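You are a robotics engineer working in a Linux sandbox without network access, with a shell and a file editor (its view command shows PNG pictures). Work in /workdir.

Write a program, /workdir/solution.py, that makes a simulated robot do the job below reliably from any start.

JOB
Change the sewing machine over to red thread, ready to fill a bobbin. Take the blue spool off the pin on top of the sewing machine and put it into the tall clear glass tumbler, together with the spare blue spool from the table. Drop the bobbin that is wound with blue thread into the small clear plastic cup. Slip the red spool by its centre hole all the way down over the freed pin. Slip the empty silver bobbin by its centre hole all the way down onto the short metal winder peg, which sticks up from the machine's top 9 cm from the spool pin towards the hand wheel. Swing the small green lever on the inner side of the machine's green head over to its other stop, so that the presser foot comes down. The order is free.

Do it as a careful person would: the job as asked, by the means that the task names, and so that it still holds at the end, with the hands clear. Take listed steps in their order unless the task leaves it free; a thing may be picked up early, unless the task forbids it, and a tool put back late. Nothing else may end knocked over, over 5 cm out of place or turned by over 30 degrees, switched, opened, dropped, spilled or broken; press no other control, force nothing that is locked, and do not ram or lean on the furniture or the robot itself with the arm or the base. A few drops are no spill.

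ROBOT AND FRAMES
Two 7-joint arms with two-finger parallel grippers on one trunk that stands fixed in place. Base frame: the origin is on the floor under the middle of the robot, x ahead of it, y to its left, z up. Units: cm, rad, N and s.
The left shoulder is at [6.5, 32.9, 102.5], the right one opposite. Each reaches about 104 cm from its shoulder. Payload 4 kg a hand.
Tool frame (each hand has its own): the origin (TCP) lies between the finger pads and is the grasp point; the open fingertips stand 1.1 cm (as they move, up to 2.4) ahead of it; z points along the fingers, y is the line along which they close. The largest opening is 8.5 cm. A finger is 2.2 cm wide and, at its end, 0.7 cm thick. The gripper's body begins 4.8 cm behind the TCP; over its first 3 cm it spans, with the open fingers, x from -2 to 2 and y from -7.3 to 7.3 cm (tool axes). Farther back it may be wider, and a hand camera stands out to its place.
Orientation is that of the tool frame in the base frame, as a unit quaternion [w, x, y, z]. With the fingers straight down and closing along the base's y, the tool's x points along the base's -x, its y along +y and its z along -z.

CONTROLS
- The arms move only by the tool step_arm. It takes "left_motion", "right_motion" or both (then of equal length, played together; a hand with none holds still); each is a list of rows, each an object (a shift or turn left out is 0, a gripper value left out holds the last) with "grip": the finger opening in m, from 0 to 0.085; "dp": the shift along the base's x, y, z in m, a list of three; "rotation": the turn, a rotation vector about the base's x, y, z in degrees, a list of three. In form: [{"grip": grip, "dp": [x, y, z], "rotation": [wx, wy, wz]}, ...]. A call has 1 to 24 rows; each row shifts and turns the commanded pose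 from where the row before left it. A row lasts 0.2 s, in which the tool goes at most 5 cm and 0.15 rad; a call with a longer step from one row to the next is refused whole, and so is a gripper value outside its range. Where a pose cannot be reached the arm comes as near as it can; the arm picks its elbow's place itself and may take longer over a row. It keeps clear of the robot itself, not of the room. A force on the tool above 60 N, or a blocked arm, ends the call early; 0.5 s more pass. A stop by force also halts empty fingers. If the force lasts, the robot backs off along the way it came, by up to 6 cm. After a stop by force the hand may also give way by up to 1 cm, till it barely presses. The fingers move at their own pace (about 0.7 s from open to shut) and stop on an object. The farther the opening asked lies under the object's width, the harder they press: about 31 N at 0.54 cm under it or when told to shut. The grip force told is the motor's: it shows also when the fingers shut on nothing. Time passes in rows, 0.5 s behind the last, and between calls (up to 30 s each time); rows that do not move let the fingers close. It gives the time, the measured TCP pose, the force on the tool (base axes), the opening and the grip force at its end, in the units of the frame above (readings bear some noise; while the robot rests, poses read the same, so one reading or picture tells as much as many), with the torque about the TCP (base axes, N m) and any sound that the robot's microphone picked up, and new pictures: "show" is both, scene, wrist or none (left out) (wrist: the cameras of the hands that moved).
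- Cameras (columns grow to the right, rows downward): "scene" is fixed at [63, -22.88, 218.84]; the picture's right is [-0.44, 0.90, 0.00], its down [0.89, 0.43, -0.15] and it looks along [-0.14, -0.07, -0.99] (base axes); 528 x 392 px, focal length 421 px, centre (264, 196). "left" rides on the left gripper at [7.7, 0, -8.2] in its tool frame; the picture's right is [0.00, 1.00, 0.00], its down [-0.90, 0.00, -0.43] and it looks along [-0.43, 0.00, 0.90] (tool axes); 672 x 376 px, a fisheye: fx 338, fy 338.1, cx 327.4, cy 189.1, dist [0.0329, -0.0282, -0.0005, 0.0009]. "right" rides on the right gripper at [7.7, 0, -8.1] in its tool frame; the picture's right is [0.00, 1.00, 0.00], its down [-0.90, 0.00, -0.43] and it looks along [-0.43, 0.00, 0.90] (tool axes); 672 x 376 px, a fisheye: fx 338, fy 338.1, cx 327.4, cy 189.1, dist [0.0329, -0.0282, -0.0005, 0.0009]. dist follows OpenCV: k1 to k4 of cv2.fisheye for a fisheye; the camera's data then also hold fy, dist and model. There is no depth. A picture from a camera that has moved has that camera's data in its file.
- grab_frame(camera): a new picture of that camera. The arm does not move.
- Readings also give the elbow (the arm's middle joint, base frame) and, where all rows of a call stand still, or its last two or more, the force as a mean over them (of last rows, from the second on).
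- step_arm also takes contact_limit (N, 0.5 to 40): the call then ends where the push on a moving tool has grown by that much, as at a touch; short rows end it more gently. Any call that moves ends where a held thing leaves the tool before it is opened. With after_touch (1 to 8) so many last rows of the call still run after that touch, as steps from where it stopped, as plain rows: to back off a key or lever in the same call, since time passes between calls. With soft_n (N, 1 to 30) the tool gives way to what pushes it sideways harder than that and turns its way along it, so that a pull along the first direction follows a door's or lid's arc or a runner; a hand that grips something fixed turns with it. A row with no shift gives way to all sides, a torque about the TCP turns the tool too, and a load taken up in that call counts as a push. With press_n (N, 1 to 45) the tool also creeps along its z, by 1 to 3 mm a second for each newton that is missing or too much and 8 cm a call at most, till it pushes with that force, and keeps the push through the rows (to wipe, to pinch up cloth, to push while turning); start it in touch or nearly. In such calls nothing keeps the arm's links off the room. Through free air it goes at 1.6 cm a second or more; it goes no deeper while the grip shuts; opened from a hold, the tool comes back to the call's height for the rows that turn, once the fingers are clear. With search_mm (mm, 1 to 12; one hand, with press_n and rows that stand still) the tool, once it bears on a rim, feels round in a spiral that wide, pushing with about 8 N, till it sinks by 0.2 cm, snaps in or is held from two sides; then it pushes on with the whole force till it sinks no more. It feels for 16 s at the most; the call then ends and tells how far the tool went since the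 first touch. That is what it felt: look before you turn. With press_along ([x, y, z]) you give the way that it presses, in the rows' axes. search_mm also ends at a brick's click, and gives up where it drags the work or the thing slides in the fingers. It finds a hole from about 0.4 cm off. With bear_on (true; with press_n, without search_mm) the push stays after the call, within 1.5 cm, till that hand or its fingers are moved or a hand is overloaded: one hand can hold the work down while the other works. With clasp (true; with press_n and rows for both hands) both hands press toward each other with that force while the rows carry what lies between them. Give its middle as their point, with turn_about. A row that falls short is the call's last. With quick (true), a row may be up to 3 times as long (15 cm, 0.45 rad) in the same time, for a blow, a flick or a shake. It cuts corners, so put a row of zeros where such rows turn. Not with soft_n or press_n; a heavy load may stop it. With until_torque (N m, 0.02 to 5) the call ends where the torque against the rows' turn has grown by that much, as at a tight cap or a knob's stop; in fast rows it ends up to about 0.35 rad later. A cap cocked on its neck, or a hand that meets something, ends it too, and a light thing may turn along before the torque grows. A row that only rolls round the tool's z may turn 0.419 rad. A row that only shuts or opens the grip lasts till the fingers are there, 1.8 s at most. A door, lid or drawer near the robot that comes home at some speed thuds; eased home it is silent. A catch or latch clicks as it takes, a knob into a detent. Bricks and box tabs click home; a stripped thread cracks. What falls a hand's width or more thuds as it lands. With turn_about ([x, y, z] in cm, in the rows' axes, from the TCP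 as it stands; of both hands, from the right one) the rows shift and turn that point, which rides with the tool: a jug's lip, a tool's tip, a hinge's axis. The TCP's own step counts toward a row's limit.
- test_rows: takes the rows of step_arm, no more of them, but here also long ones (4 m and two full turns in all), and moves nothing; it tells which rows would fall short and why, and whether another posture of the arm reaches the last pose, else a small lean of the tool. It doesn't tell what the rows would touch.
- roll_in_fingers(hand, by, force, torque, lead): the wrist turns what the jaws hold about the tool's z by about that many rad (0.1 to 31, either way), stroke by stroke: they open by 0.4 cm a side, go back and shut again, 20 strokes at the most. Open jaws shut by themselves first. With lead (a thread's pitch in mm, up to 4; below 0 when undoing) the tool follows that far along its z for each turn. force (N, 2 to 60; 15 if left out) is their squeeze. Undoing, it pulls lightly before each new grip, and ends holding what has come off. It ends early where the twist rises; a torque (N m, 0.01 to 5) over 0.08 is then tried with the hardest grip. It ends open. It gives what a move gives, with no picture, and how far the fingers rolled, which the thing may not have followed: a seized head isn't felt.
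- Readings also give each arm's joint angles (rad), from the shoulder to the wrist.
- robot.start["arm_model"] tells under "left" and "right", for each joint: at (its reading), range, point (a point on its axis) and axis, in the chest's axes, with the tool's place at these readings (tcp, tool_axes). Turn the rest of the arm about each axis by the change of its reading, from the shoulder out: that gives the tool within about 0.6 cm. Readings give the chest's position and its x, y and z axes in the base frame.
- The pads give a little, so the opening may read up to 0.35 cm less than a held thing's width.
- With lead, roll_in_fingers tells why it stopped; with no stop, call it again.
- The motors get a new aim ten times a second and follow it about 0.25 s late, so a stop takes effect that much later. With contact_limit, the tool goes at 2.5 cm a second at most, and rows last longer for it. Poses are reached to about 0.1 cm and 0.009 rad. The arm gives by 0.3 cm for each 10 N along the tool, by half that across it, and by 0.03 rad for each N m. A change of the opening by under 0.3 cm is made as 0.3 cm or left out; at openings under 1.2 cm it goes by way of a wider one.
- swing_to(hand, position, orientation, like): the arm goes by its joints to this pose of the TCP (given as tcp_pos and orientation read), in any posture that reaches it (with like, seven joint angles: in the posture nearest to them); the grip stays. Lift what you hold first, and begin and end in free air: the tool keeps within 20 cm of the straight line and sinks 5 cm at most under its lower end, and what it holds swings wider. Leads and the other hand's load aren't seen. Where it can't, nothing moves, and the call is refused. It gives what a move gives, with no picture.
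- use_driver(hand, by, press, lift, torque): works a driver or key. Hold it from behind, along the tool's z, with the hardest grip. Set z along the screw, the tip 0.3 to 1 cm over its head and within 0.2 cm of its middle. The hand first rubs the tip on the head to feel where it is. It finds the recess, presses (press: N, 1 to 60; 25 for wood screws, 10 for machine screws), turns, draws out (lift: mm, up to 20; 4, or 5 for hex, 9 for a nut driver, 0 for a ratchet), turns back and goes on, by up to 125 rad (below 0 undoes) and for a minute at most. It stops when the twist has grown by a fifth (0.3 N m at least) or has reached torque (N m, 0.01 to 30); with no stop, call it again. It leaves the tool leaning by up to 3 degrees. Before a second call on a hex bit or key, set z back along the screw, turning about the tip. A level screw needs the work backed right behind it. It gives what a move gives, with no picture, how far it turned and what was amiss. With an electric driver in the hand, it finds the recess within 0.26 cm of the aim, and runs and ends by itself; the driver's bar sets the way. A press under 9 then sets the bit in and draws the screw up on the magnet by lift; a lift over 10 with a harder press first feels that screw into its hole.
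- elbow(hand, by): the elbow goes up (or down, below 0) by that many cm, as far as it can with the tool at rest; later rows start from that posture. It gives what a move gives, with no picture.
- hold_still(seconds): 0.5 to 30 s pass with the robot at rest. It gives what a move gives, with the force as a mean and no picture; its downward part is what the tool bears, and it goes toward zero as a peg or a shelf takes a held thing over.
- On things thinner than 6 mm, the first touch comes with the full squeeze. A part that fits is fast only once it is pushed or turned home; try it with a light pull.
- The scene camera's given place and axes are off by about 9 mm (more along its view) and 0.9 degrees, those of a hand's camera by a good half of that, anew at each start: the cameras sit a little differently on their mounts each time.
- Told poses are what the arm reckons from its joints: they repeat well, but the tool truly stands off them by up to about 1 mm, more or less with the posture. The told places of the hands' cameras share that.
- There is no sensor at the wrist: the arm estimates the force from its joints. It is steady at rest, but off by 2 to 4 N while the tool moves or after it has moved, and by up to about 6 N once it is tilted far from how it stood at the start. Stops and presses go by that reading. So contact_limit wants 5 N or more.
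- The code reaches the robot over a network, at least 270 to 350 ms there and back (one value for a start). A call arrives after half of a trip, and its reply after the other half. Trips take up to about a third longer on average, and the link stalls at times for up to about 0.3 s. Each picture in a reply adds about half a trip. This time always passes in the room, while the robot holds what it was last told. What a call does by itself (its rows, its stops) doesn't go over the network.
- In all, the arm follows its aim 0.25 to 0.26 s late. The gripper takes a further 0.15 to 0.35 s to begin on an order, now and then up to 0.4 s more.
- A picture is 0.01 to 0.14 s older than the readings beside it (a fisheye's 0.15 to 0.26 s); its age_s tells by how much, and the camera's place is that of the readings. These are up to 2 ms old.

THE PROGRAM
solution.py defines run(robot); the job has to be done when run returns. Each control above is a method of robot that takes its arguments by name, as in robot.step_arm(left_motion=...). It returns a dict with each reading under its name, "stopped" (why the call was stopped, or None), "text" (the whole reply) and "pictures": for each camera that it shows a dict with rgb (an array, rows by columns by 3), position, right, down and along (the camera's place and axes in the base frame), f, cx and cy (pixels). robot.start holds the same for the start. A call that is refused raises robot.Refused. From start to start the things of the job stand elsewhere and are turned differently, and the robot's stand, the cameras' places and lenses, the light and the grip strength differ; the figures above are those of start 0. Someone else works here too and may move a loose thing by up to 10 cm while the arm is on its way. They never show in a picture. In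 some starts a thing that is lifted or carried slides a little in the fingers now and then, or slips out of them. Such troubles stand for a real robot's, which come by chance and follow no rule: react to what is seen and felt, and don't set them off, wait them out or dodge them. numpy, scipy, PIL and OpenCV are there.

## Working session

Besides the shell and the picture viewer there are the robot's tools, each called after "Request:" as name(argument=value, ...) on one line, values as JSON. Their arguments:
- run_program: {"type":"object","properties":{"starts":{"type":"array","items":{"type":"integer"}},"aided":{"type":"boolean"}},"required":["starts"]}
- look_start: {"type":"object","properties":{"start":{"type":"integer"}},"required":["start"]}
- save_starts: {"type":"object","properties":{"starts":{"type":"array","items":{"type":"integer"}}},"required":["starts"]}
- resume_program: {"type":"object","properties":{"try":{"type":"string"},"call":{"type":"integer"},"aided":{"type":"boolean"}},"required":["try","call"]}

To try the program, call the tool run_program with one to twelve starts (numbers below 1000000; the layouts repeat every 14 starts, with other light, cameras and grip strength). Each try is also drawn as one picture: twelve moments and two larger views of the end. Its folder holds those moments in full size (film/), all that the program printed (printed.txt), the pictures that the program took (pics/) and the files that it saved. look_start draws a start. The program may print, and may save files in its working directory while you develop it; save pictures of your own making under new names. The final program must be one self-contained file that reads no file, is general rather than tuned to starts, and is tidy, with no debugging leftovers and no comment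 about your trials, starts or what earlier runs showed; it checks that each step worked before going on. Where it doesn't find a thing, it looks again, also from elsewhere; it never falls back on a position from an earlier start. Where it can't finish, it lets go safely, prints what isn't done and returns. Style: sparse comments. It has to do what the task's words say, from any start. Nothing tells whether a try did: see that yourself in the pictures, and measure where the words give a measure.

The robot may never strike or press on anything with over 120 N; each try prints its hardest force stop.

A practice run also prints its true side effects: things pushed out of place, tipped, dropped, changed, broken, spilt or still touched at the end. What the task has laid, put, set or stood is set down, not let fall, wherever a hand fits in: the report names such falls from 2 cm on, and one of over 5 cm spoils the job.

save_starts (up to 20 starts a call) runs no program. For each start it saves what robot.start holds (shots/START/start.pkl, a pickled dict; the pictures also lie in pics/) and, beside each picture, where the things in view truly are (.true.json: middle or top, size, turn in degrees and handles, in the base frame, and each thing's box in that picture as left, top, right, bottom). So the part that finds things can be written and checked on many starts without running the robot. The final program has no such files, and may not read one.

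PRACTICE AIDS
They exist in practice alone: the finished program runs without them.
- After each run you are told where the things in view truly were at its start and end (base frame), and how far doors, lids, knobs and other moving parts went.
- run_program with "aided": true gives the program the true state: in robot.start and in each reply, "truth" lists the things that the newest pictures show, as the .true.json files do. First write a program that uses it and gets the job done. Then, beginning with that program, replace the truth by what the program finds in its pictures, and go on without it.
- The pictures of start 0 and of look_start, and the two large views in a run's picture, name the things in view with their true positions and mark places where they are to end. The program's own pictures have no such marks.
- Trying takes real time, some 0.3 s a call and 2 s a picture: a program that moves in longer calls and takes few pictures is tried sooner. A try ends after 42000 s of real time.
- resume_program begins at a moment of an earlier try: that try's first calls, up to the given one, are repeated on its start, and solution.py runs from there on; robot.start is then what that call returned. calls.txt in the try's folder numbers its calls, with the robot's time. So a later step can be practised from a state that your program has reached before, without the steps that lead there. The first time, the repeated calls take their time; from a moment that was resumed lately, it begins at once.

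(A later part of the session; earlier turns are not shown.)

```bash
cd /workdir && sed -n 420,720p dev/parts/40_job.py
```

```text
                self.pick(thing, *best)
                self.set_down(spot)
                self.put_back()
                return
        raise NoWay(f'no grasp suits the {thing.kind.name}')

    def can_pick(self, thing, grasps):
        return any(arm.plans(picking(self.world, thing, grasp)) for grasp, arm in product(grasps, self.arms))

    def make_room(self, thing, grasps):
        """Draws aside a vessel that keeps the hand from the thing."""
        world = self.world
        for distance, vessel in product((4, 7, 11), (self.cup, self.tumbler)):
            if vessel not in world.things or not self.would_free(thing, grasps, vessel, vessel.centre - 50 * UP):
                continue
            for azimuth in AZIMUTHS[::2]:
                goal, beyond = (vessel.centre + (distance + more) * heading(azimuth) for more in (0, 0.7))
                if (world.is_free(vessel, beyond) and any(arm.plans(drawing(vessel, beyond)) for arm in self.arms)
                        and all(self.would_free(thing, grasps, vessel, place) for place in (goal, beyond))):
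                    self.homes.setdefault(vessel, vessel.centre)
                    self.draw(vessel, beyond)
                    return
        raise NoWay(f'the {thing.kind.name} is out of reach')

    def would_free(self, thing, grasps, vessel, place):
        home, vessel.centre = vessel.centre, place
        freed = self.can_pick(thing, grasps)
        vessel.centre = home
        return freed

    def draw(self, vessel, goal):
        self.use(self.best_arm(drawing(vessel, goal)))
        arm = self.arm
        self.circle(vessel.centre)
        _, above, at, end, clear = self.approach(lambda: drawing(vessel, goal)).poses
        if arm.feel(above, at):
            raise Trouble(f'the hand met the {vessel.kind.name}')
        arm.grip(0)
        arm.move(raised(at, 0.8), raised(end, 0.8), raised(end, 0.2), shift=0.6)
        arm.grip(1.8)
        self.world.place(vessel, Thing(vessel.kind, goal))
        arm.move(clear, shift=1.5)
        if not self.verify(vessel, 22, lambda _: vessel in self.eyes.seen) or np.linalg.norm(vessel.centre - goal) > 2:
            raise Trouble(f'the {vessel.kind.name} did not come along')

    def put_back(self):
        for vessel, home in list(self.homes.items()):
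            self.locate(vessel)
            if np.linalg.norm(vessel.centre - home) > 2:
                self.draw(vessel, home)
            del self.homes[vessel]

    def free_spots(self, arm):
        """Roomy spots on the table, those handiest for the arm first."""
        world = self.world
        local = level_grid(np.arange(-12, 39, 2.0), np.arange(18, 34, 2.0), TABLE_Z).reshape(-1, 3)
        spots, room = world.to_base(local), box_gap(local + 7 * UP, list(MACHINE_BOXES.values())) - 2
        for thing in world.things:
            if thing.centre[2] < TRAVEL_Z:
                room = np.minimum(room, np.linalg.norm((spots - thing.centre)[:, :2], axis=1) - thing.spread)
        cost = 0.15 * np.abs(np.linalg.norm((spots - arm.chain.shoulder)[:, :2], axis=1) - 52) - np.minimum(room, 9)
        chosen = []
        for k in np.argsort(cost):
            if room[k] > 4 and all(np.linalg.norm(spots[k] - spot) > 5 for spot in chosen):
                chosen.append(spots[k])
        return chosen[:8]

    def pick(self, thing, arm, grasp):
        self.use(arm)
        self.circle(thing.centre)
        _, hover, out, at, lifted = self.approach(lambda: picking(self.world, thing, grasp)).poses
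        if not arm.feel(hover, out, at) or np.linalg.norm(arm.pose[0] - at[0]) < 0.45:
            arm.grip(0)
        load = grasp.load(thing.kind)
        if not 0.8 < arm.opening / load.grip_width < 1.1:
            arm.grip(load.grip_width + 1.2)
            if thing in self.eyes.loose:
                self.world.forget(thing)
            raise Trouble(f'the fingers missed the {thing.kind.name}')
        self.held, arm.load = thing, load
        self.world.forget(thing)
        self.eyes.ignore(thing)
        self.eyes.fit_load(self.eyes.take(arm), arm)
        arm.move(out, lifted, shift=1.5)

    def release(self):
        thing, arm = self.held, self.arm
        there = arm.load.carried_by(*arm.pose)
        thing.centre, thing.axis, thing.track = there.centre, there.axis, []
        self.held = arm.load = None
        return thing

    def let_go(self, opening):
        self.arm.ease()
        self.arm.grip(max(opening, self.arm.opening + 0.35))
        return self.release()

    def lose(self, thing):
        self.world.forget(thing)
        self.eyes.ignore(thing)
        self.eyes.loose.append(thing)

    def set_down(self, spot):
        arm, kind = self.arm, self.held.kind
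        clear, _, at = self.approach(lambda: setting_down(arm.load, spot)).poses
        arm.move(raised(at, 0.8), shift=1)
        arm.creep(at[0] - UP, 0.15, 0.25)
        thing = self.let_go(arm.load.grip_width + 1.0)
        spot, stands = np.r_[thing.centre[:2], TABLE_Z], thing.axis[2] > 0.5
        self.world.place(thing, standing_on(kind, spot) if stands else lying_on(kind, spot, azimuth_of(thing.axis)))
        self.eyes.loose.append(thing)
        arm.move(clear, shift=2)

    # -------- the steps

    def stow(self, spool):
        self.locate(self.tumbler)
        if self.search(spool):
            self.lower_spool(spool)
        if not self.is_stowed(self.eyes.look(self.arm)) and not self.verify(self.tumbler, 10, self.is_stowed):
            self.lose(spool)
            raise Trouble('the spool is not in the tumbler')
        self.eyes.ignore(spool)
        self.stowed += 1

    def lower_spool(self, spool):
        tumbler = self.tumbler
        grasps = tip_grasps(-0.65, FIRST_LEAN) if self.taken is None else tip_grasps(0.65, 0)
        self.fetch(spool, grasps, lambda load: stowing(load, tumbler, self.taken))
        arm = self.arm
        peek, above, at = self.approach(lambda: stowing(arm.load, tumbler, self.taken), self.count_spools).poses
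        place = tumbler.centre
        inside = raised(above, TUMBLER_FLOOR + 5.7 - arm.load.carried_by(*above).foot[2])
        if arm.feel(above, inside):
            raise Trouble('the spool met the tumbler')
        self.check_unmoved(tumbler, place)
        if self.taken is None or self.pass_neighbour(inside[0]):
            arm.creep(at[0], 0.3, 0.5)
        self.let_go(3.3)
        arm.move(above, peek, shift=1.5)

    def is_stowed(self, picture):
        """Whether one more spool stands in the tumbler, or else shows its thread there."""
        count = self.count_spools(picture)
        return count > self.stowed if count else share_of(picture, floor_of(self.tumbler, 2), 2, 0.15) > 0.1

    def count_spools(self, picture):
        """Counts the spools that stand in the tumbler, and notes where a single one stands."""
        spools = self.eyes.inside(picture, self.tumbler, BLUE_SPOOL, TUMBLER_FLOOR)
        if len(spools) == 1:
            self.taken = (spools[0].centre - self.tumbler.centre) * [1, 1, 0]
        return len(spools)

    def pass_neighbour(self, start):
        """Lowers the held spool past the top of the one in the tumbler, out where the glass is wider."""
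        arm = self.arm
        foot = (arm.load.carried_by(start, arm.aim[1]).foot - self.tumbler.centre) * [1, 1, 0]
        wide = 3.25 - np.linalg.norm(foot - self.taken)
        for more in (0, 0.15, 0.3):
            out = start + np.clip(wide + more, more, 0.3 + more / 2) * unit(foot)
            arm.press(np.r_[arm.aim[0][:2], start[2]], out)
            if not arm.creep(out - 1.4 * UP, 0.2, 0.3):
                return not arm.creep(start - 2.4 * UP, 0.4, 0.5)
        return False

    def check_unmoved(self, vessel, place):
        picture = self.eyes.look(self.arm)
        if np.linalg.norm(vessel.centre - place) > 1.2 or is_gone(picture, vessel):
            raise Trouble(f'the {vessel.kind.name} has been moved')

    def verify(self, thing, slant, test):
        """Tests pictures of the thing from up to three sides."""
        facing = azimuth_of(self.arm.aim[1][:, 0])
        return any(test(self.view(thing.centre, 25, slant, facing + rad(aside))) for aside in (0, 70, -70))

    def drop_bobbin(self):
        cup, bobbin = self.cup, self.wound
        self.locate(cup)
        if self.search(bobbin):
            self.fetch(bobbin, firm_grasps(BLUE_BOBBIN, (25, 10, 35, 45, 50, 54, 58)), partial(dropping, cup=cup))
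            arm = self.arm
            peek, above, at = self.approach(lambda: dropping(arm.load, cup)).poses
            place = cup.centre
            if arm.feel(above, at):
                raise Trouble('the hand met the cup')
            self.check_unmoved(cup, place)
            self.let_go(2.5)
            arm.move(above, peek, shift=1.5)
        if not self.verify(cup, 22, partial(holds_bobbin, cup=cup)):
            self.lose(bobbin)
            raise Trouble('the bobbin is not in the cup')
        self.eyes.ignore(bobbin)

    def mount_spool(self):
        if np.linalg.norm((self.used.centre - self.pin.centre)[:2]) < 1.5:
            raise Trouble('the pin is not free')
        self.thread(self.red, self.pin, PIN_TOP, clearance=0.09)

    def mount_bobbin(self):
        self.thread(self.empty, self.peg, PEG_TOP, clearance=0.04)

    def thread(self, reel, seat, top, clearance):
        """Slips a reel over a pin, and pushes harder while it is not all the way down."""
        eyes = self.eyes
        self.fetch(reel, firm_grasps(reel.kind, (45, 30, 15, 56)), partial(threading, seat=seat, top=top))
        arm = self.arm
        eyes.ignore(seat)
        eyes.fixed.append(seat)
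        beside, above, at = self.approach(lambda: threading(arm.load, seat, top)).poses
        arm.move(above)
        self.find_hole(at[0] + (top - seat.top[2]) * UP, clearance)
        for give in (0.5, 0.7, 0.7, 0.7):
            arm.creep(np.r_[arm.aim[0][:2], at[0][2] - 4], give, 0.4)
            eyes.fit_load(eyes.take(arm), arm, proof=0.03)
            if arm.load.carried_by(*arm.pose).foot[2] < seat.top[2] + 0.15:
                break
        if arm.load.carried_by(*arm.pose).foot[2] > top - 0.8:
            raise Trouble(f'the {reel.kind.name} does not go over the {seat.kind.name}')
        self.let_go(2 * reel.kind.radius + 0.5)
        eyes.ignore(seat)
        self.world.place(reel, standing_on(reel.kind, np.r_[reel.foot[:2], seat.top[2]]))
        arm.move(raised(above, 0.5), raised(beside, 0.5), shift=2)
        if not self.verify(reel, 45, partial(self.is_seated, reel=reel, seat=seat)):
            if reel not in eyes.fixed:
                self.lose(reel)
            raise Trouble(f'the {reel.kind.name} is not down on the {seat.kind.name}')
        eyes.ignore(reel)

    def is_seated(self, picture, reel, seat):
        found, fit = settle(picture, reel, [*sliding(0.08), [0, 0, 1.2, 0, 0, 0]])
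        if fit < reel.least_fit:
            return False
        if found.foot[2] < seat.top[2] + 0.4:
            return True
        self.world.place(reel, found)
        self.eyes.fixed.append(reel)
        return False

    def find_hole(self, entry, clearance):
        """Taps the reel on the pin's tip, each time where its hole most likely is, till it sinks."""
        arm = self.arm
        grid = level_grid(*[np.arange(-0.6, 0.61, 0.02)] * 2, 0)
        away = np.linalg.norm(grid, axis=-1)
        prior = np.exp(-0.5 * (away[..., None] / [0.06, 0.14, 0.3]) ** 2) @ [1, 0.06, 0.004]
        spot = np.array([clearance + 0.13, 0, 0])
        arm.press(entry + spot + 0.7 * UP, shift=0.5)
        firm = arm.reading('wrist_force')[2] + 6
        if not arm.creep(entry + spot - 0.9 * UP, 0.25, 0.15):
            return
        low, high = arm.aim[0][2], arm.pose[0][2] + 0.5
        taps, bias = [arm.pose[0] - entry], np.zeros(3)
        for _ in range(40):
            sunk = [tap[2] < np.percentile(taps, 80, axis=0)[2] - 0.07 for tap in taps]
            if sunk[-1]:
                return
            belief = prior.copy()
            for tap, went_in in zip(taps, sunk):
                near = np.exp(-(np.linalg.norm((grid - tap)[..., :2], axis=-1) / clearance) ** 4)
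                belief *= near + 0.02 if went_in else 1 - 0.9 * near
            bias += 0.4 * (taps[-1] - spot) * [1, 1, 0]
            spot = grid.reshape(-1, 3)[ndimage.gaussian_filter(belief, 35 * clearance).argmax()]
            if arm.reading('wrist_force')[2] < firm:
                low = max(low - 0.06, high - 1.15)
            here, there = arm.aim[0][:2], (entry + spot - bias)[:2]
            arm.press(*np.repeat([np.r_[here, high], np.r_[there, high], np.r_[there, low]], 2, 0), shift=0.3)
            taps.append(arm.pose[0] - entry)
        raise Trouble('the hole was not found')

    def lower_foot(self):
        ways = lever_pushing(self.world)
        self.use(self.best_arm(ways))
        arm = self.arm
        self.circle(self.pin.centre + 3 * UP)
        clear, above, *arc = arm.reach(ways).poses
        arm.grip(0)
        arm.move(above)
        if not arm.feel(*arc, limit=35):
            arm.creep(arc[-1][0] - 2.5 * UP, 0.3, 0.2)
        arm.ease()
        arm.move(raised(arm.aim, 0.6), (arm.aim[0] + 0.6 * UP - 4 * clear[1][:, 2], clear[1]), clear, shift=2)
        arm.grip(4)
        if not lever_is_down(self.eyes.take(arm), self.world):
            raise Trouble('the lever is not down')


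def run(robot):
    for step in Job(robot).work():
        print('Not done:', step)
```

```bash
cd /workdir && cat dev/parts/00_head.py dev/parts/27_eyes.py
```

```text
"""Change the sewing machine over to red thread. Lengths are in cm, angles in rad.

Places are given in the base frame, or in the machine frame: its origin is on the floor under the
spool pin, x runs toward the green head, y toward the operator and z up.
"""
from contextlib import suppress
from dataclasses import dataclass, field, replace
from functools import partial
from itertools import product

import cv2
import numpy as np
from scipy import ndimage
from scipy.optimize import least_squares
from scipy.spatial.transform import Rotation

rad = np.radians
UP = np.array([0.0, 0.0, 1.0])
AZIMUTHS = rad(np.arange(0, 360, 15))
CAMERA_PLACE = np.array([7.7, 0, -8.2])

TABLE_Z, TRAVEL_Z = 80.0, 90.0
TABLE_AREA = (-27, 62, 5, 41)
LEVELS = [(TABLE_Z, (-27, 62, -26, 41)), (87.5, (-16, 35, -7, 20)), (109.0, (-15, 23, -4, 9))]
OUT_OF_THE_WAY = [(-16, 20, 82), (6, 10, 89), (4, 2, 111), (42, 6, 82), (4, -16, 82)]
TABLE_BOX, WALL_BOX = (-28, 125, -28, 40, 60, TABLE_Z), (-28, 200, -28, -27, 0, 300)
MACHINE_BOXES = {
    'bed': (-16, 23.5, -6.5, 10.5, 80, 87.5),
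    'tray': (8, 34, -7, 19, 86.4, 87.5),
    'front leg': (31.7, 33.3, 16.8, 18.4, 80, 87),
    'back leg': (31.7, 33.3, -6.4, -4.8, 80, 87),
    'column': (-16, -3.5, -5.5, 9.7, 80, 108.6),
    'arm': (-14, 22, -3, 7.3, 101, 109),
    'head': (13.6, 23, -3.5, 8.4, 95, 108.6),
    'wheel': (-19, -16, -2.7, 6.7, 97.8, 107.2),
    'controls': (-13.5, -7, 9, 12.3, 88.5, 101.5),
    'button': (17.5, 20.5, 8, 9.8, 97, 100),
    'slider': (-6, -4.4, 4.2, 5.8, 109, 110.5),
    'post': (-11.5, -10.5, 1.5, 2.5, 109, 110.3),
    'guide': (16, 17.3, -0.6, 0.6, 109, 110.6),
    'lever': (12, 13.1, 5.5, 11.3, 94, 99.4),
    'pin': (-0.3, 0.3, -0.3, 0.3, 109, 113.5),
    'peg': (-8.8, -8.2, 1.7, 2.3, 109, 111.3),
}
ROOM_BOXES = [TABLE_BOX, (-200, 200, -60, -27, 0, 300), (-20, 200, -60, -21, 124, 300),
              (-26, -14, -28, -5, 80, 105), (72, 125, -28, 40, 80, 125), (-23, -21, 31, 33, 80, 82.2)]
ROBOT_BOXES = [(-11, 16, -47, 47, 0, 75), (-10, -2, -4, 4, 0, 250)]
TRAY_FRONT, TRAY_EDGE, TRAY_UNDERSIDE = 19.0, 87.0, 86.5
TRAY_HUE = np.array([-0.19, 0, -0.11])
PIN_FOOT, PIN_TOP = np.array([0, 0, 109.1]), 113.5
PEG_FOOT, PEG_TOP = np.array([-8.5, 2, 109.4]), 111.25
SLIDER_TOP = np.array([-5.2, 4.9, 110.4])
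LEVER_PIVOT, LEVER_LENGTH, LEVER_RADIUS = np.array([12.55, 6, 97]), 5.25, 0.45
LEVER_UP, LEVER_DOWN = rad(20.5), rad(-29.5)


@dataclass(frozen=True)
class Kind:
    """A round thing. Reels have a hole and a core between two flanges; a vessel's rim shows dark or bright."""
    name: str
    radius: float
    height: float
    least_fit: float
    least_fit_lying: float = 0.58
    hole: float = 0.0
    core: float = 0.0
    flange: float = 0.0
    rim: float = 0.0
    rim_shade: int = 0


RED_SPOOL = Kind('red spool', 1.55, 5.0, 0.5, hole=0.38, core=1.36, flange=0.2)
BLUE_SPOOL = replace(RED_SPOOL, name='blue spool')
BLUE_BOBBIN = Kind('blue bobbin', 1.05, 1.15, 0.5, hole=0.32, core=0.9, flange=0.1)
EMPTY_BOBBIN = replace(BLUE_BOBBIN, name='empty bobbin', core=0.42, least_fit_lying=0.45)
TUMBLER = Kind('tumbler', 4.0, 9.2, 0.4, rim=3.82, rim_shade=-1)
CUP = Kind('cup', 3.0, 5.2, 0.5, rim=2.9, rim_shade=1)
FELT = Kind('spool pin', 1.75, 0.1, 0.5)
WINDER = Kind('winder peg', 0.85, 0.4, 0.4, flange=0.4)
TUMBLER_FLOOR, TUMBLER_INSIDE = 81.2, ([81.5, 89.2], [3.17, 3.63])
FIRST_LEAN = rad(8)


class Trouble(Exception):
    """A step did not work."""


class NoWay(Trouble):
    """No clear way leads there."""


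def unit(v):
    return v / (np.linalg.norm(v, axis=-1, keepdims=True) + 1e-12)


def heading(azimuth):
    return np.array([np.cos(azimuth), np.sin(azimuth), 0.0])


def azimuth_of(v):
    return np.arctan2(v[1], v[0])


def turn(vector):
    return Rotation.from_rotvec(vector).as_matrix()


def turn_between(a, b):
    return Rotation.from_matrix(b @ np.swapaxes(a, -1, -2)).as_rotvec()


def tool_axes(azimuth, tilt):
    """Fingers tilted from straight down toward the azimuth, with the camera on top."""
    x = np.cos(tilt) * heading(azimuth) + np.sin(tilt) * UP
    z = np.sin(tilt) * heading(azimuth) - np.cos(tilt) * UP
    return np.column_stack([x, np.cross(z, x), z])


# ---------------------------------------------------------------- keeping track

MOUNT_SPREAD = np.array([0.5, 0.5, 0.5, 0.009, 0.009, 0.009])
FARTHEST_MOVE = 12.0


@dataclass
class Sighting:
    """The ray to a thing's top in the camera's own axes, with the camera's told pose."""
    camera: int
    position: np.ndarray
    axes: np.ndarray
    ray: np.ndarray
    z: float


def landings(sightings):
    """A function that gives, for the cameras' mounts, where the rays meet their levels and how long they are."""
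    camera, position, axes, ray, z = map(np.array, zip(*(vars(sighting).values() for sighting in sightings)))

    def land(mounts):
        eye = position + np.einsum('nij,nj->ni', axes, mounts[camera, :3])
        way = np.einsum('nij,njk,nk->ni', axes, turn(mounts[:, 3:])[camera], ray)
        length = (z - eye[:, 2]) / way[:, 2]
        return (eye + length[:, None] * way)[:, :2], length
    return land


class Eyes:
    """Keeps the world up to date from the hand cameras, and learns their mounts and colour casts."""

    def __init__(self, link, world):
        self.link, self.world = link, world
        self.mounts, self.hues, self.tracks, self.calibrated = np.zeros((2, 6)), ([], []), [], set()
        self.loose, self.fixed, self.seen, self.unnamed = [], [], [], []

    def ignore(self, thing):
        self.loose = [other for other in self.loose if other is not thing]
        self.fixed = [other for other in self.fixed if other is not thing]

    def take(self, arm):
        """A picture, taken once the arm has come to rest."""
        self.link.call('hold_still', seconds=0.5)
        picture, hues = Picture(self.link.frame(arm.side), self.mounts[arm.index], arm), self.hues[arm.index]
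        hues += tray_hues(picture, self.world)
        picture.rgb /= np.exp(colour_cast(hues))
        return picture

    def look(self, arm):
        """Takes a picture and follows the load, the things on the machine and the loose things in it."""
        picture, world, self.seen, self.unnamed = self.take(arm), self.world, [], []
        if arm.load:
            self.fit_load(picture, arm)
        for thing in self.fixed + [thing for thing in self.loose if thing in world.things]:
            self.confirm(picture, arm, thing)
        for shape in (TUMBLER, CUP, RED_SPOOL, BLUE_BOBBIN):
            missing = [thing for thing in self.loose if thing.kind.radius == shape.radius and thing not in self.seen]
            for found in standing(picture, world, shape, TABLE_Z, TABLE_AREA) if missing else []:
                self.claim(picture, arm, found, [thing for thing in missing if thing not in self.seen])
        for thing, finder, (level, area) in product(self.loose, (standing, lying), LEVELS):
            if thing.kind.hole and thing.centre is not None and thing not in world.things:
                for found in finder(picture, world, thing.kind, level, area):
                    self.claim(picture, arm, found, [thing] * (thing not in self.seen))
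        self.calibrate()
        if arm in self.calibrated:
            world.yaw += 0.7 * heading_error(picture, world)
        return picture

    def vanished(self, picture):
        """The loose things near the hand that the picture shows to have left their places."""
        unseen = (thing for thing in self.loose if thing in self.world.things and thing not in self.seen)
        return [thing for thing in unseen if picture.distance(thing.top) < 30 and is_gone(picture, thing)
                and not self.world.hides(thing.top, picture.position, (thing,))]

    def leeway(self, picture, arm, thing):
        return 0.4 + picture.distance(thing.top) * (0.01 if arm in self.calibrated else 0.04)

    def confirm(self, picture, arm, thing):
        if picture.distance(thing.top) > 52 or self.world.hides(thing.top, picture.position, (thing,)):
            return
        if thing.upright:
            found, fit = settle(picture, thing, sliding(self.leeway(picture, arm, thing) / 1.5))
        else:
            found, fit = settle_lying(picture, thing.kind, thing.centre)
        if is_there(picture, found, fit) and kind_by_thread(picture, found) in (None, thing.kind):
            self.record(picture, arm, thing, found)

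    def claim(self, picture, arm, found, missing):
        """Takes what was found for a missing thing that has been moved or had no known place."""
        kind, world = kind_by_thread(picture, found), self.world
        through = found.top + [[0], [2]] * unit(found.top - picture.position)
        known = [thing for thing in world.things if thing not in missing] + self.unnamed
        if world.hides(found.top, picture.position, missing) or any(thing.gap(through).min() < 0.5 for thing in known):
            return
        shifts = {thing: thing.apart(found) if thing in world.things else FARTHEST_MOVE for thing in missing}
        suited = [thing for thing in missing if (kind == thing.kind if kind else shifts[thing] < FARTHEST_MOVE)]
        if not suited:
            self.unnamed += [found] * (kind is None)
            return
        thing = min(suited, key=shifts.get)
        if shifts[thing] > 1.5 * self.leeway(picture, arm, found) or not thing.upright:
            too_far = thing.kind.rim and shifts[thing] > FARTHEST_MOVE
            if thing in world.things and (too_far or fit_in_place(picture, thing) >= thing.least_fit):
                return
            world.place(thing, found)
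        for other in missing:
            if other is not thing and shifts[other] < found.kind.radius:
                world.forget(other)
        self.record(picture, arm, thing, found)

    def record(self, picture, arm, thing, found):
        self.seen.append(thing)
        if not found.upright:
            self.world.place(thing, found)
            return
        if not thing.track:
            self.tracks.append(thing.track)
        ray = unit(found.top - picture.position) @ picture.axes
        thing.track.append(Sighting(arm.index, *picture.told, ray, found.top[2]))

    def calibrate(self):
        """Finds the mounts for which all rays to the same thing meet, and places the things by them."""
        tracks = [track for track in self.tracks if len(track) > 1]
        if tracks:
            land = landings(sum(tracks, []))
            owner = np.repeat(np.arange(len(tracks)), [len(track) for track in tracks])
            places, length = land(self.mounts)
            spread = np.hypot(0.04, 0.0015 * length)[:, None]

            def misses(x):
                off = land(x[:12].reshape(2, 6) * MOUNT_SPREAD)[0] - x[12:].reshape(-1, 2)[owner]
                return np.r_[(off / spread).ravel(), x[:12]]
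            first_places = places[np.searchsorted(owner, range(len(tracks)))]
            first = np.r_[(self.mounts / MOUNT_SPREAD).ravel(), first_places.ravel()]
            self.mounts = least_squares(misses, first, loss='soft_l1', max_nfev=30).x[:12].reshape(2, 6) * MOUNT_SPREAD
        for thing in self.fixed + self.world.things:
            if thing.track:
                places, length = landings(thing.track)(self.mounts)
                # The arm's own error changes with its posture, so the latest sighting counts most.
                weights = 1 / np.hypot(0.002 * length, np.r_[np.full(len(length) - 1, 0.15), 0]) ** 2
                thing.centre = np.r_[np.average(places, 0, weights), thing.centre[2]]

    def fit_load(self, picture, arm, proof=0.07):
        """Measures how the load sits in the fingers; a slide along its axis or a tilt has to fit better by proof."""
        p, r = arm.pose
        held, picture.load = arm.load.carried_by(p, r), None
        forward = np.cross(r[:, 1], held.axis)
        sideways = [np.r_[0.4 * held.kind.radius * forward, 0, 0, 0], np.r_[0.2 * r[:, 1], 0, 0, 0]]
        slide_and_tilt = [np.r_[0.6 * held.axis, 0, 0, 0], np.r_[0, 0, 0, 0.2 * r[:, 1]]]
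        found, fit = settle(picture, held, sideways)
        slid, better = settle(picture, held, sideways + slide_and_tilt)
        if better > fit + proof:
            found, fit = slid, better
        if fit > 0.4:
            arm.load = found.seen_from(p, r)
        picture.load = arm.load

    def inside(self, picture, vessel, kind, floor):
        """The reels that stand in a vessel."""
        area = area_round(self.world, vessel.centre, vessel.kind.radius + 1)
        found = standing(picture, self.world, kind, floor, area, margin=0)
        room = vessel.kind.radius - kind.radius
        return [thing for thing in found if np.linalg.norm((thing.centre - vessel.centre)[:2]) < room]
```

```bash
cd /workdir && cat dev/parts/30_arm.py; cat dev/parts/t_stow.py
```

```text
# ---------------------------------------------------------------- moving the arms

@dataclass(eq=False)
class Option:
    """One way to do a step: the hand's poses, of which the first lies in free air."""
    poses: list
    cost: float = 0.0

    def change_to(self, other):
        (p0, r0), (p1, r1) = self.poses[2], other.poses[2]
        return np.hypot(np.linalg.norm(p1 - p0), 4 * np.linalg.norm(turn_between(r0, r1)))


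@dataclass
class Ways:
    """The options for a step, the fingers' opening in it, and what they may come close to."""
    options: list
    opening: float = None
    skip: tuple = ()


@dataclass
class Plan:
    option: Option
    posture: np.ndarray
    cost: float
    route: list = None


def raised(pose, by):
    return pose[0] + by * UP, pose[1]


def paths(options):
    """Positions and axes at short intervals along each option."""
    p, r = (np.array([[pose[k] for pose in option.poses] for option in options]) for k in (0, 1))
    legs = [glide(p[:, k], r[:, k], p[:, k + 1], r[:, k + 1], 3.0) for k in range(p.shape[1] - 1)]
    return [np.concatenate(part, 1) for part in zip((p[:, :1], r[:, :1]), *legs)]


class Link:
    """The robot, with its latest readings."""

    def __init__(self, robot):
        self.robot, self.last = robot, robot.start

    def call(self, control, **arguments):
        try:
            self.last = getattr(self.robot, control)(**arguments)
        except self.robot.Refused as refusal:
            raise NoWay(str(refusal)) from refusal
        return self.last

    def frame(self, camera):
        return self.robot.grab_frame(camera=camera)['pictures'][camera]


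class Arm:
    """Plans and makes one arm's moves, while the other arm rests in the posture it began in."""

    def __init__(self, link, world, index):
        self.link, self.world, self.index, self.side = link, world, index, ('left', 'right')[index]
        start = link.robot.start
        self.chain = Chain(start['arm_model'][self.side], np.array(start['chest position']))
        self.aim = self.rest_pose = self.pose
        self.rest = self.q
        self.other = self.load = None
        self.random = np.random.default_rng(0)

    def reading(self, name):
        return np.array(self.link.last[f'{self.side}_{name}'])

    @property
    def pose(self):
        w, x, y, z = self.reading('orientation')
        return self.reading('tcp_pos'), Rotation.from_quat([x, y, z, w]).as_matrix()

    @property
    def q(self):
        return self.reading('joint angles')

    @property
    def opening(self):
        return float(self.reading('opening'))

    def resting_joints(self):
        """Shoulder, elbow, wrist and TCP of the resting arm."""
        tcp, _, points, _ = self.chain.forward(self.rest[None])
        return np.vstack([points[0, [1, 3, 5]], tcp])

    def hand_gap(self, p, r, spheres, skip=()):
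        centres = p[..., None, :] + spheres[:, :3] @ np.swapaxes(r, -1, -2)
        return (self.world.gap(centres, skip) - spheres[:, 3]).min(-1)

    def travel_gap(self, p, r):
        """Clearance of hand and load from all that is known, and from whatever may stand on the table."""
        spheres = hand_spheres(self.opening)
        if self.load:
            kind = self.load.kind
            ends = [self.load.centre + s * max(kind.height / 2 - 1, 0) * self.load.axis for s in (-1, 1)]
            spheres = np.vstack([spheres, [(*end, kind.radius + 0.3) for end in ends]])
        lowest = (p[..., 2:] + r[..., 2, :] @ spheres[:, :3].T - spheres[:, 3]).min(-1)
        return np.minimum(self.hand_gap(p, r, spheres), lowest - TRAVEL_Z)

    def body_gap(self, q):
        """Clearance of the links from the room, and of links and hand from the robot itself."""
        p, r, points, _ = self.chain.forward(q)
        links, radii = Chain.link_spheres(points)
        gap = (self.world.gap(links) - radii).min(1)
        hand = p[:, None] + np.array([[0, 0, -4], [0, 0, -13], [0, 0, -22], [8, 0, -10]]) @ np.swapaxes(r, 1, 2)
        body, radii = np.concatenate([links, hand], 1), np.r_[radii, 7.5, 6, 6, 7]
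        gap = np.minimum(gap, (box_gap(body, ROBOT_BOXES) - radii).min(1))
        shoulder = self.chain.shoulder
        for end in (shoulder - 30 * UP, points[:, 3:4]):
            gap = np.minimum(gap, (segment_gap(body[:, -4:], shoulder, end) - radii[-4:] - 7).min(1))
        line = [self.other.chain.shoulder - 30 * UP, *self.other.resting_joints()]
        for a, b, radius in zip(line, line[1:], (7, 8, 8, 12)):
            gap = np.minimum(gap, (segment_gap(body, a, b) - radii - radius).min(1))
        return gap

    def rehearse(self, q, p, r):
        """Follows each row of poses from its posture: the cost (inf where it fails), the last postures."""
        q, worst = q.copy(), np.zeros(len(q))
        for k in range(p.shape[1]):
            live = np.isfinite(worst)
            if not live.any():
                break
            moved, miss = self.chain.follow(q[live], p[live, k], r[live, k], 3)
            slack, gap = self.chain.slack(moved), self.body_gap(moved)
            jump = np.abs(moved - q[live]).max(1)
            cost = 6 * np.maximum(0.35 - slack, 0) + 0.3 * np.maximum(5 - gap, 0) + 4 * np.maximum(jump - 0.25, 0)
            cost[(miss > 0.01) | (slack < 0) | (gap < 0) | (jump > 0.6)] = np.inf
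            worst[live], q[live] = np.maximum(worst[live], cost), moved
        return worst, q

    def travel_cost(self, q):
        way = np.abs(q - self.q)
        return 0.5 * way.max(-1) + 0.2 * way.sum(-1)

    def option_costs(self, ways, p, r):
        """What each option costs for the hand alone; inf where it would hit something."""
        spheres = hand_spheres(ways.opening or self.opening)
        gap = self.hand_gap(p, r, spheres, ways.skip).min(1)
        crowding = np.maximum(2 - self.hand_gap(p, r, spheres[PAD_SPHERES:], ways.skip).min(1), 0)
        cost = [option.cost for option in ways.options] + 0.8 * crowding - 25 * np.minimum(gap, 0)
        return np.where(gap > -0.2, cost, np.inf)

    def is_clear(self, ways, option):
        spheres = hand_spheres(ways.opening or self.opening)
        return self.hand_gap(*paths([option]), spheres, ways.skip).min() > -0.4

    def plans(self, ways):
        """The workable options with their postures, cheapest first."""
        if not ways.options:
            return []
        p, r = paths(ways.options)
        cost = self.option_costs(ways, p, r)
        free = np.flatnonzero(np.isfinite(cost))
        q, owner = self.chain.postures(p[free, 0], r[free, 0])
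        owner = free[owner]
        total = cost[owner] + self.travel_cost(q)
        best = np.argsort(total)[:600]
        q, owner = q[best], owner[best]
        total = total[best] + self.rehearse(q, p[owner], r[owner])[0] + 0.5
        return [Plan(ways.options[owner[k]], q[k], total[k]) for k in np.argsort(total) if np.isfinite(total[k])]

    def effort(self, ways):
        return min((plan.cost for plan in self.plans(ways)), default=np.inf)

    def routes_to(self, p1, r1):
        """Straight moves from here to a pose: direct, or over a raised level."""
        p0, r0 = self.aim
        yield [(p1, r1)]
        front = self.world.axes[:, 1]
        for level in (100, 108, 116, 124):
            a, b = (np.r_[p[:2], max(p[2], level)] for p in (p0, p1))
            if level > min(p0[2], p1[2]):
                yield [(a, r0), (b, r1), (p1, r1)]
                ahead = [p + front * max(24 - self.world.to_machine(p)[1], 0) for p in (a, b)]
                yield [(a, r0), (ahead[0], r0), (ahead[1], r1), (b, r1), (p1, r1)]

    def keeps_clear(self, p, r, goal, margin):
        """Whether the hand keeps the margin, which shrinks toward both ends of its way."""
        here = min(self.travel_gap(*self.aim), 0) + np.linalg.norm(p - self.aim[0], axis=1) / 4
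        there = np.linalg.norm(p - goal, axis=1) / 4
        return bool(np.all(self.travel_gap(p, r) > np.minimum(np.minimum(here, there), margin) - 0.2))

    def straight_plan(self, ways, option):
        """A plan that gets to the option by straight moves, if there is one."""
        p, r = paths([option])
        for route in self.routes_to(*option.poses[0]):
            stops = [self.aim] + route
            way = [np.concatenate(part) for part in zip(*(glide(*a, *b) for a, b in zip(stops, stops[1:])))]
            if self.keeps_clear(*way, p[0, 0], 1.7):
                strain, end = self.rehearse(self.q[None], way[0][None], way[1][None])
                cost = strain / 3 + self.rehearse(end, p, r)[0] + self.travel_cost(end)
                cost += self.option_costs(replace(ways, options=[option]), p, r)
                if np.isfinite(cost[0]):
                    return Plan(option, end[0], cost[0], route)
        return None

    def swing_is_clear(self, q0, q1, goal):
        shares = np.linspace(0, 1, int(np.abs(q1 - q0).max() / 0.05) + 2)[1:, None]
        q = q0 + shares * (q1 - q0)
        return np.all(self.body_gap(q) > -0.3) and self.keeps_clear(*self.chain.forward(q)[:2], goal, 3.0)

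    def joint_route(self, posture):
        """Postures that lead clear of everything to the given one, by as few detours as will do."""
        goal = self.chain.forward(posture[None])[0][0]
        if self.swing_is_clear(self.q, posture, goal):
            return [posture]
        ends = []
        for q in (self.q, posture):
            p, r = self.chain.forward(q[None])[:2]
            back = unit(np.r_[self.chain.shoulder[:2] - p[0, :2], 0])
            high, miss = self.chain.follow(q[None], p + 10 * UP + 6 * back, r, 8)
            good = miss[0] < 0.01 and self.chain.slack(high)[0] > 0 and self.swing_is_clear(q, high[0], goal)
            ends.append(high[0] if good else q)
        if self.swing_is_clear(*ends, goal):
            return ends + [posture]
        vias = ends[0] + self.random.uniform(0.2, 0.8, (600, 1)) * (ends[1] - ends[0])
        vias += self.random.normal(size=(600, 7)) * self.random.uniform(0.1, 0.8, (600, 1))
        good = (self.body_gap(vias) > 1) & (self.travel_gap(*self.chain.forward(vias)[:2]) > 4)
        vias = vias[good & (self.chain.slack(vias) > 0) & (np.abs(vias[:, 5]) > 0.2)]
        length = sum(np.linalg.norm((vias - q) * [2, 2, 2, 2, 1, 1, 1], axis=1) for q in ends)
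        for via in vias[np.argsort(length)][:120]:
            if self.swing_is_clear(ends[0], via, goal) and self.swing_is_clear(via, ends[1], goal):
                return [ends[0], via, ends[1], posture]
        return None

    def swing(self, posture, pose=None):
        """A wide swing is made in parts, none of which may end with the wrist straight."""
        if pose is None and np.abs(posture - self.q).max() < 0.01:
            return
        way = np.linspace(self.q, posture, 21)
        p, r = self.chain.forward(way)[:2]
        stray = np.linalg.norm(p - np.linspace(p[0], p[-1], 21), axis=1).max()
        if stray > 12 or p[:, 2].min() < min(p[0, 2], p[-1, 2]) - 3:
            self.swing(max(way[[10, 8, 12, 6, 14]], key=lambda q: min(abs(q[5]), 0.25)))
            self.swing(posture, pose)
            return
        if self.load and self.q[5] * posture[5] < 0:
            self.flip_wrist(posture)
        p, r = pose or (p[-1], r[-1])
        x, y, z, w = Rotation.from_matrix(r).as_quat().tolist()
        self.link.call('swing_to', hand=self.side, position=p.tolist(), orientation=[w, x, y, z], like=posture.tolist())
        self.aim = (p, r)
        self.check_arrival()

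    def flip_wrist(self, posture):
        """The robot swings no load through a straight wrist, so rows do that part of the way to the posture."""
        way = np.tile(self.q + (posture - self.q) * self.q[5] / (self.q[5] - posture[5]), (3, 1))
        way[:, 5] = np.clip([self.q[5], 0, posture[5]], -0.12, 0.12)
        p, r = self.chain.forward(way)[:2]
        if self.travel_gap(p, r).min() < 0:
            raise NoWay('there is no room to flip the wrist')
        self.swing(way[0])
        self.move(*zip(p[1:], r[1:]))

    def swing_round(self, posture, pose):
        route = self.joint_route(posture)
        if route is None:
            raise NoWay('no clear way leads there')
        for q in route[:-1]:
            self.swing(q)
        self.swing(posture, pose)

    def reach(self, ways):
        """Brings the hand to the first pose of the best option, and returns that option."""
        plans = self.plans(ways)
        straight = [self.straight_plan(ways, option) for option in list(dict.fromkeys(p.option for p in plans))[:4]]
        setting_out = self.aim
        for plan in sorted(plans[:8] + [plan for plan in straight if plan], key=lambda plan: plan.cost):
            if plan.route and self.aim is setting_out:
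                self.move(*plan.route)
                return plan.option
            with suppress(NoWay):
                self.swing_round(plan.posture, plan.option.poses[0])
                return plan.option
        raise NoWay('no clear way leads there')

    def back_off(self):
        """Leaves tight quarters, straight up or else backward."""
        p, r = self.aim
        for way in (UP, -r[:, 2]):
            path = p + np.arange(0, 25, 0.5)[:, None] * way
            free, gaps = self.travel_gap(path, r) > 1, self.hand_gap(path, r, hand_spheres(self.opening))
            end = np.argmax(free)
            if free[end] and gaps[:end + 1].min() > min(gaps[0], 0) - 0.3:
                self.move((path[end], r), shift=1.5)
                return

    def park(self):
        self.back_off()
        try:
            self.swing_round(self.rest, self.rest_pose)
        except NoWay:
            self.reach(Ways([Option([(self.rest_pose[0], tool_axes(azimuth, 0))]) for azimuth in AZIMUTHS]))
            self.rest, self.rest_pose = self.q, self.aim

    def check_arrival(self):
        stopped = self.link.last['stopped']
        p, r = self.pose
        if stopped or np.linalg.norm(p - self.aim[0]) > 0.8 or np.linalg.norm(turn_between(r, self.aim[1])) > 0.06:
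            self.aim = (p, r)
            raise Trouble(f'the {self.side} hand did not arrive: {stopped}')

    def rows(self, poses, shift):
        """Rows in the steps that the robot resolves, so that the aim stays its commanded pose."""
        rows = []
        for pose in poses:
            for p, r in zip(*glide(*self.aim, *pose, shift)):
                step = np.round(p - self.aim[0], 2)
                spin = np.round(np.degrees(turn_between(self.aim[1], r)), 2)
                self.aim = (self.aim[0] + step, turn(rad(spin)) @ self.aim[1])
                rows.append({'dp': (step / 100).tolist(), 'rotation': spin.tolist()})
        return rows

    def play(self, rows, **limits):
        """Tells whether the rows were stopped; a load that is gone is a trouble."""
        stopped = any(self.link.call('step_arm', **{f'{self.side}_motion': rows[k:k + 24]}, **limits)['stopped']
                      for k in range(0, len(rows), 24))
        if stopped:
            self.aim = self.pose
        if self.load and self.opening < 0.7 * self.load.grip_width:
            raise Trouble(f'the {self.load.kind.name} left the fingers')
        return stopped

    def move(self, *poses, shift=4.0):
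        self.play(self.rows(poses, shift))
        self.check_arrival()

    def feel(self, *poses, limit=8.0):
        """A slow move that ends at a touch; tells whether there was one."""
        return self.play(self.rows(poses, 0.5), contact_limit=limit)

    def press(self, *places, shift=0.25):
        """Aims at places that the hand may be kept from, and returns where it rests."""
        if self.play(self.rows([(place, self.aim[1]) for place in places], shift) + [{}]):
            raise Trouble(f'the {self.side} hand was stopped: {self.link.last["stopped"]}')
        return self.pose[0]

    def creep(self, goal, give, step):
        """Goes down step by step till the hand lags behind by give more than before; tells whether it did."""
        lag = self.pose[0][2] - self.aim[0][2]
        places = glide(*self.aim, goal, self.aim[1], step)[0]
        return any(self.press(place)[2] - place[2] > lag + give for place in places)

    def ease(self):
        """Stops pressing down."""
        self.press(np.r_[self.aim[0][:2], self.pose[0][2]], shift=0.5)

    def grip(self, opening):
        self.link.call('step_arm', **{f'{self.side}_motion': [{'grip': float(opening) / 100}]})


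def _work(self):
    self.attempt(self.survey)
    for s in (self.spare, self.used):
        any(self.attempt(lambda: self.stow(s)) for _ in range(2))
    return []
Job.work = _work
_creep2 = Arm.creep
def _creep3(self, *a, **k):
    r = _creep2(self, *a, **k)
    if self.load:
        T = self.link.robot.grab_frame(camera=self.side).get('truth') or []
        held = self.load.carried_by(*self.pose)
        print('      believed', held.centre, 'tumbler', JOB[0].tumbler.centre, 'taken', JOB[0].taken, [(t['name'][:7], t['centre'], t['tilt']) for t in T if t['name'] in ('tumbler', 'thread spool') and np.linalg.norm((t['centre'] - held.centre)[:2]) < 5])
    return r
Arm.creep = _creep3
```

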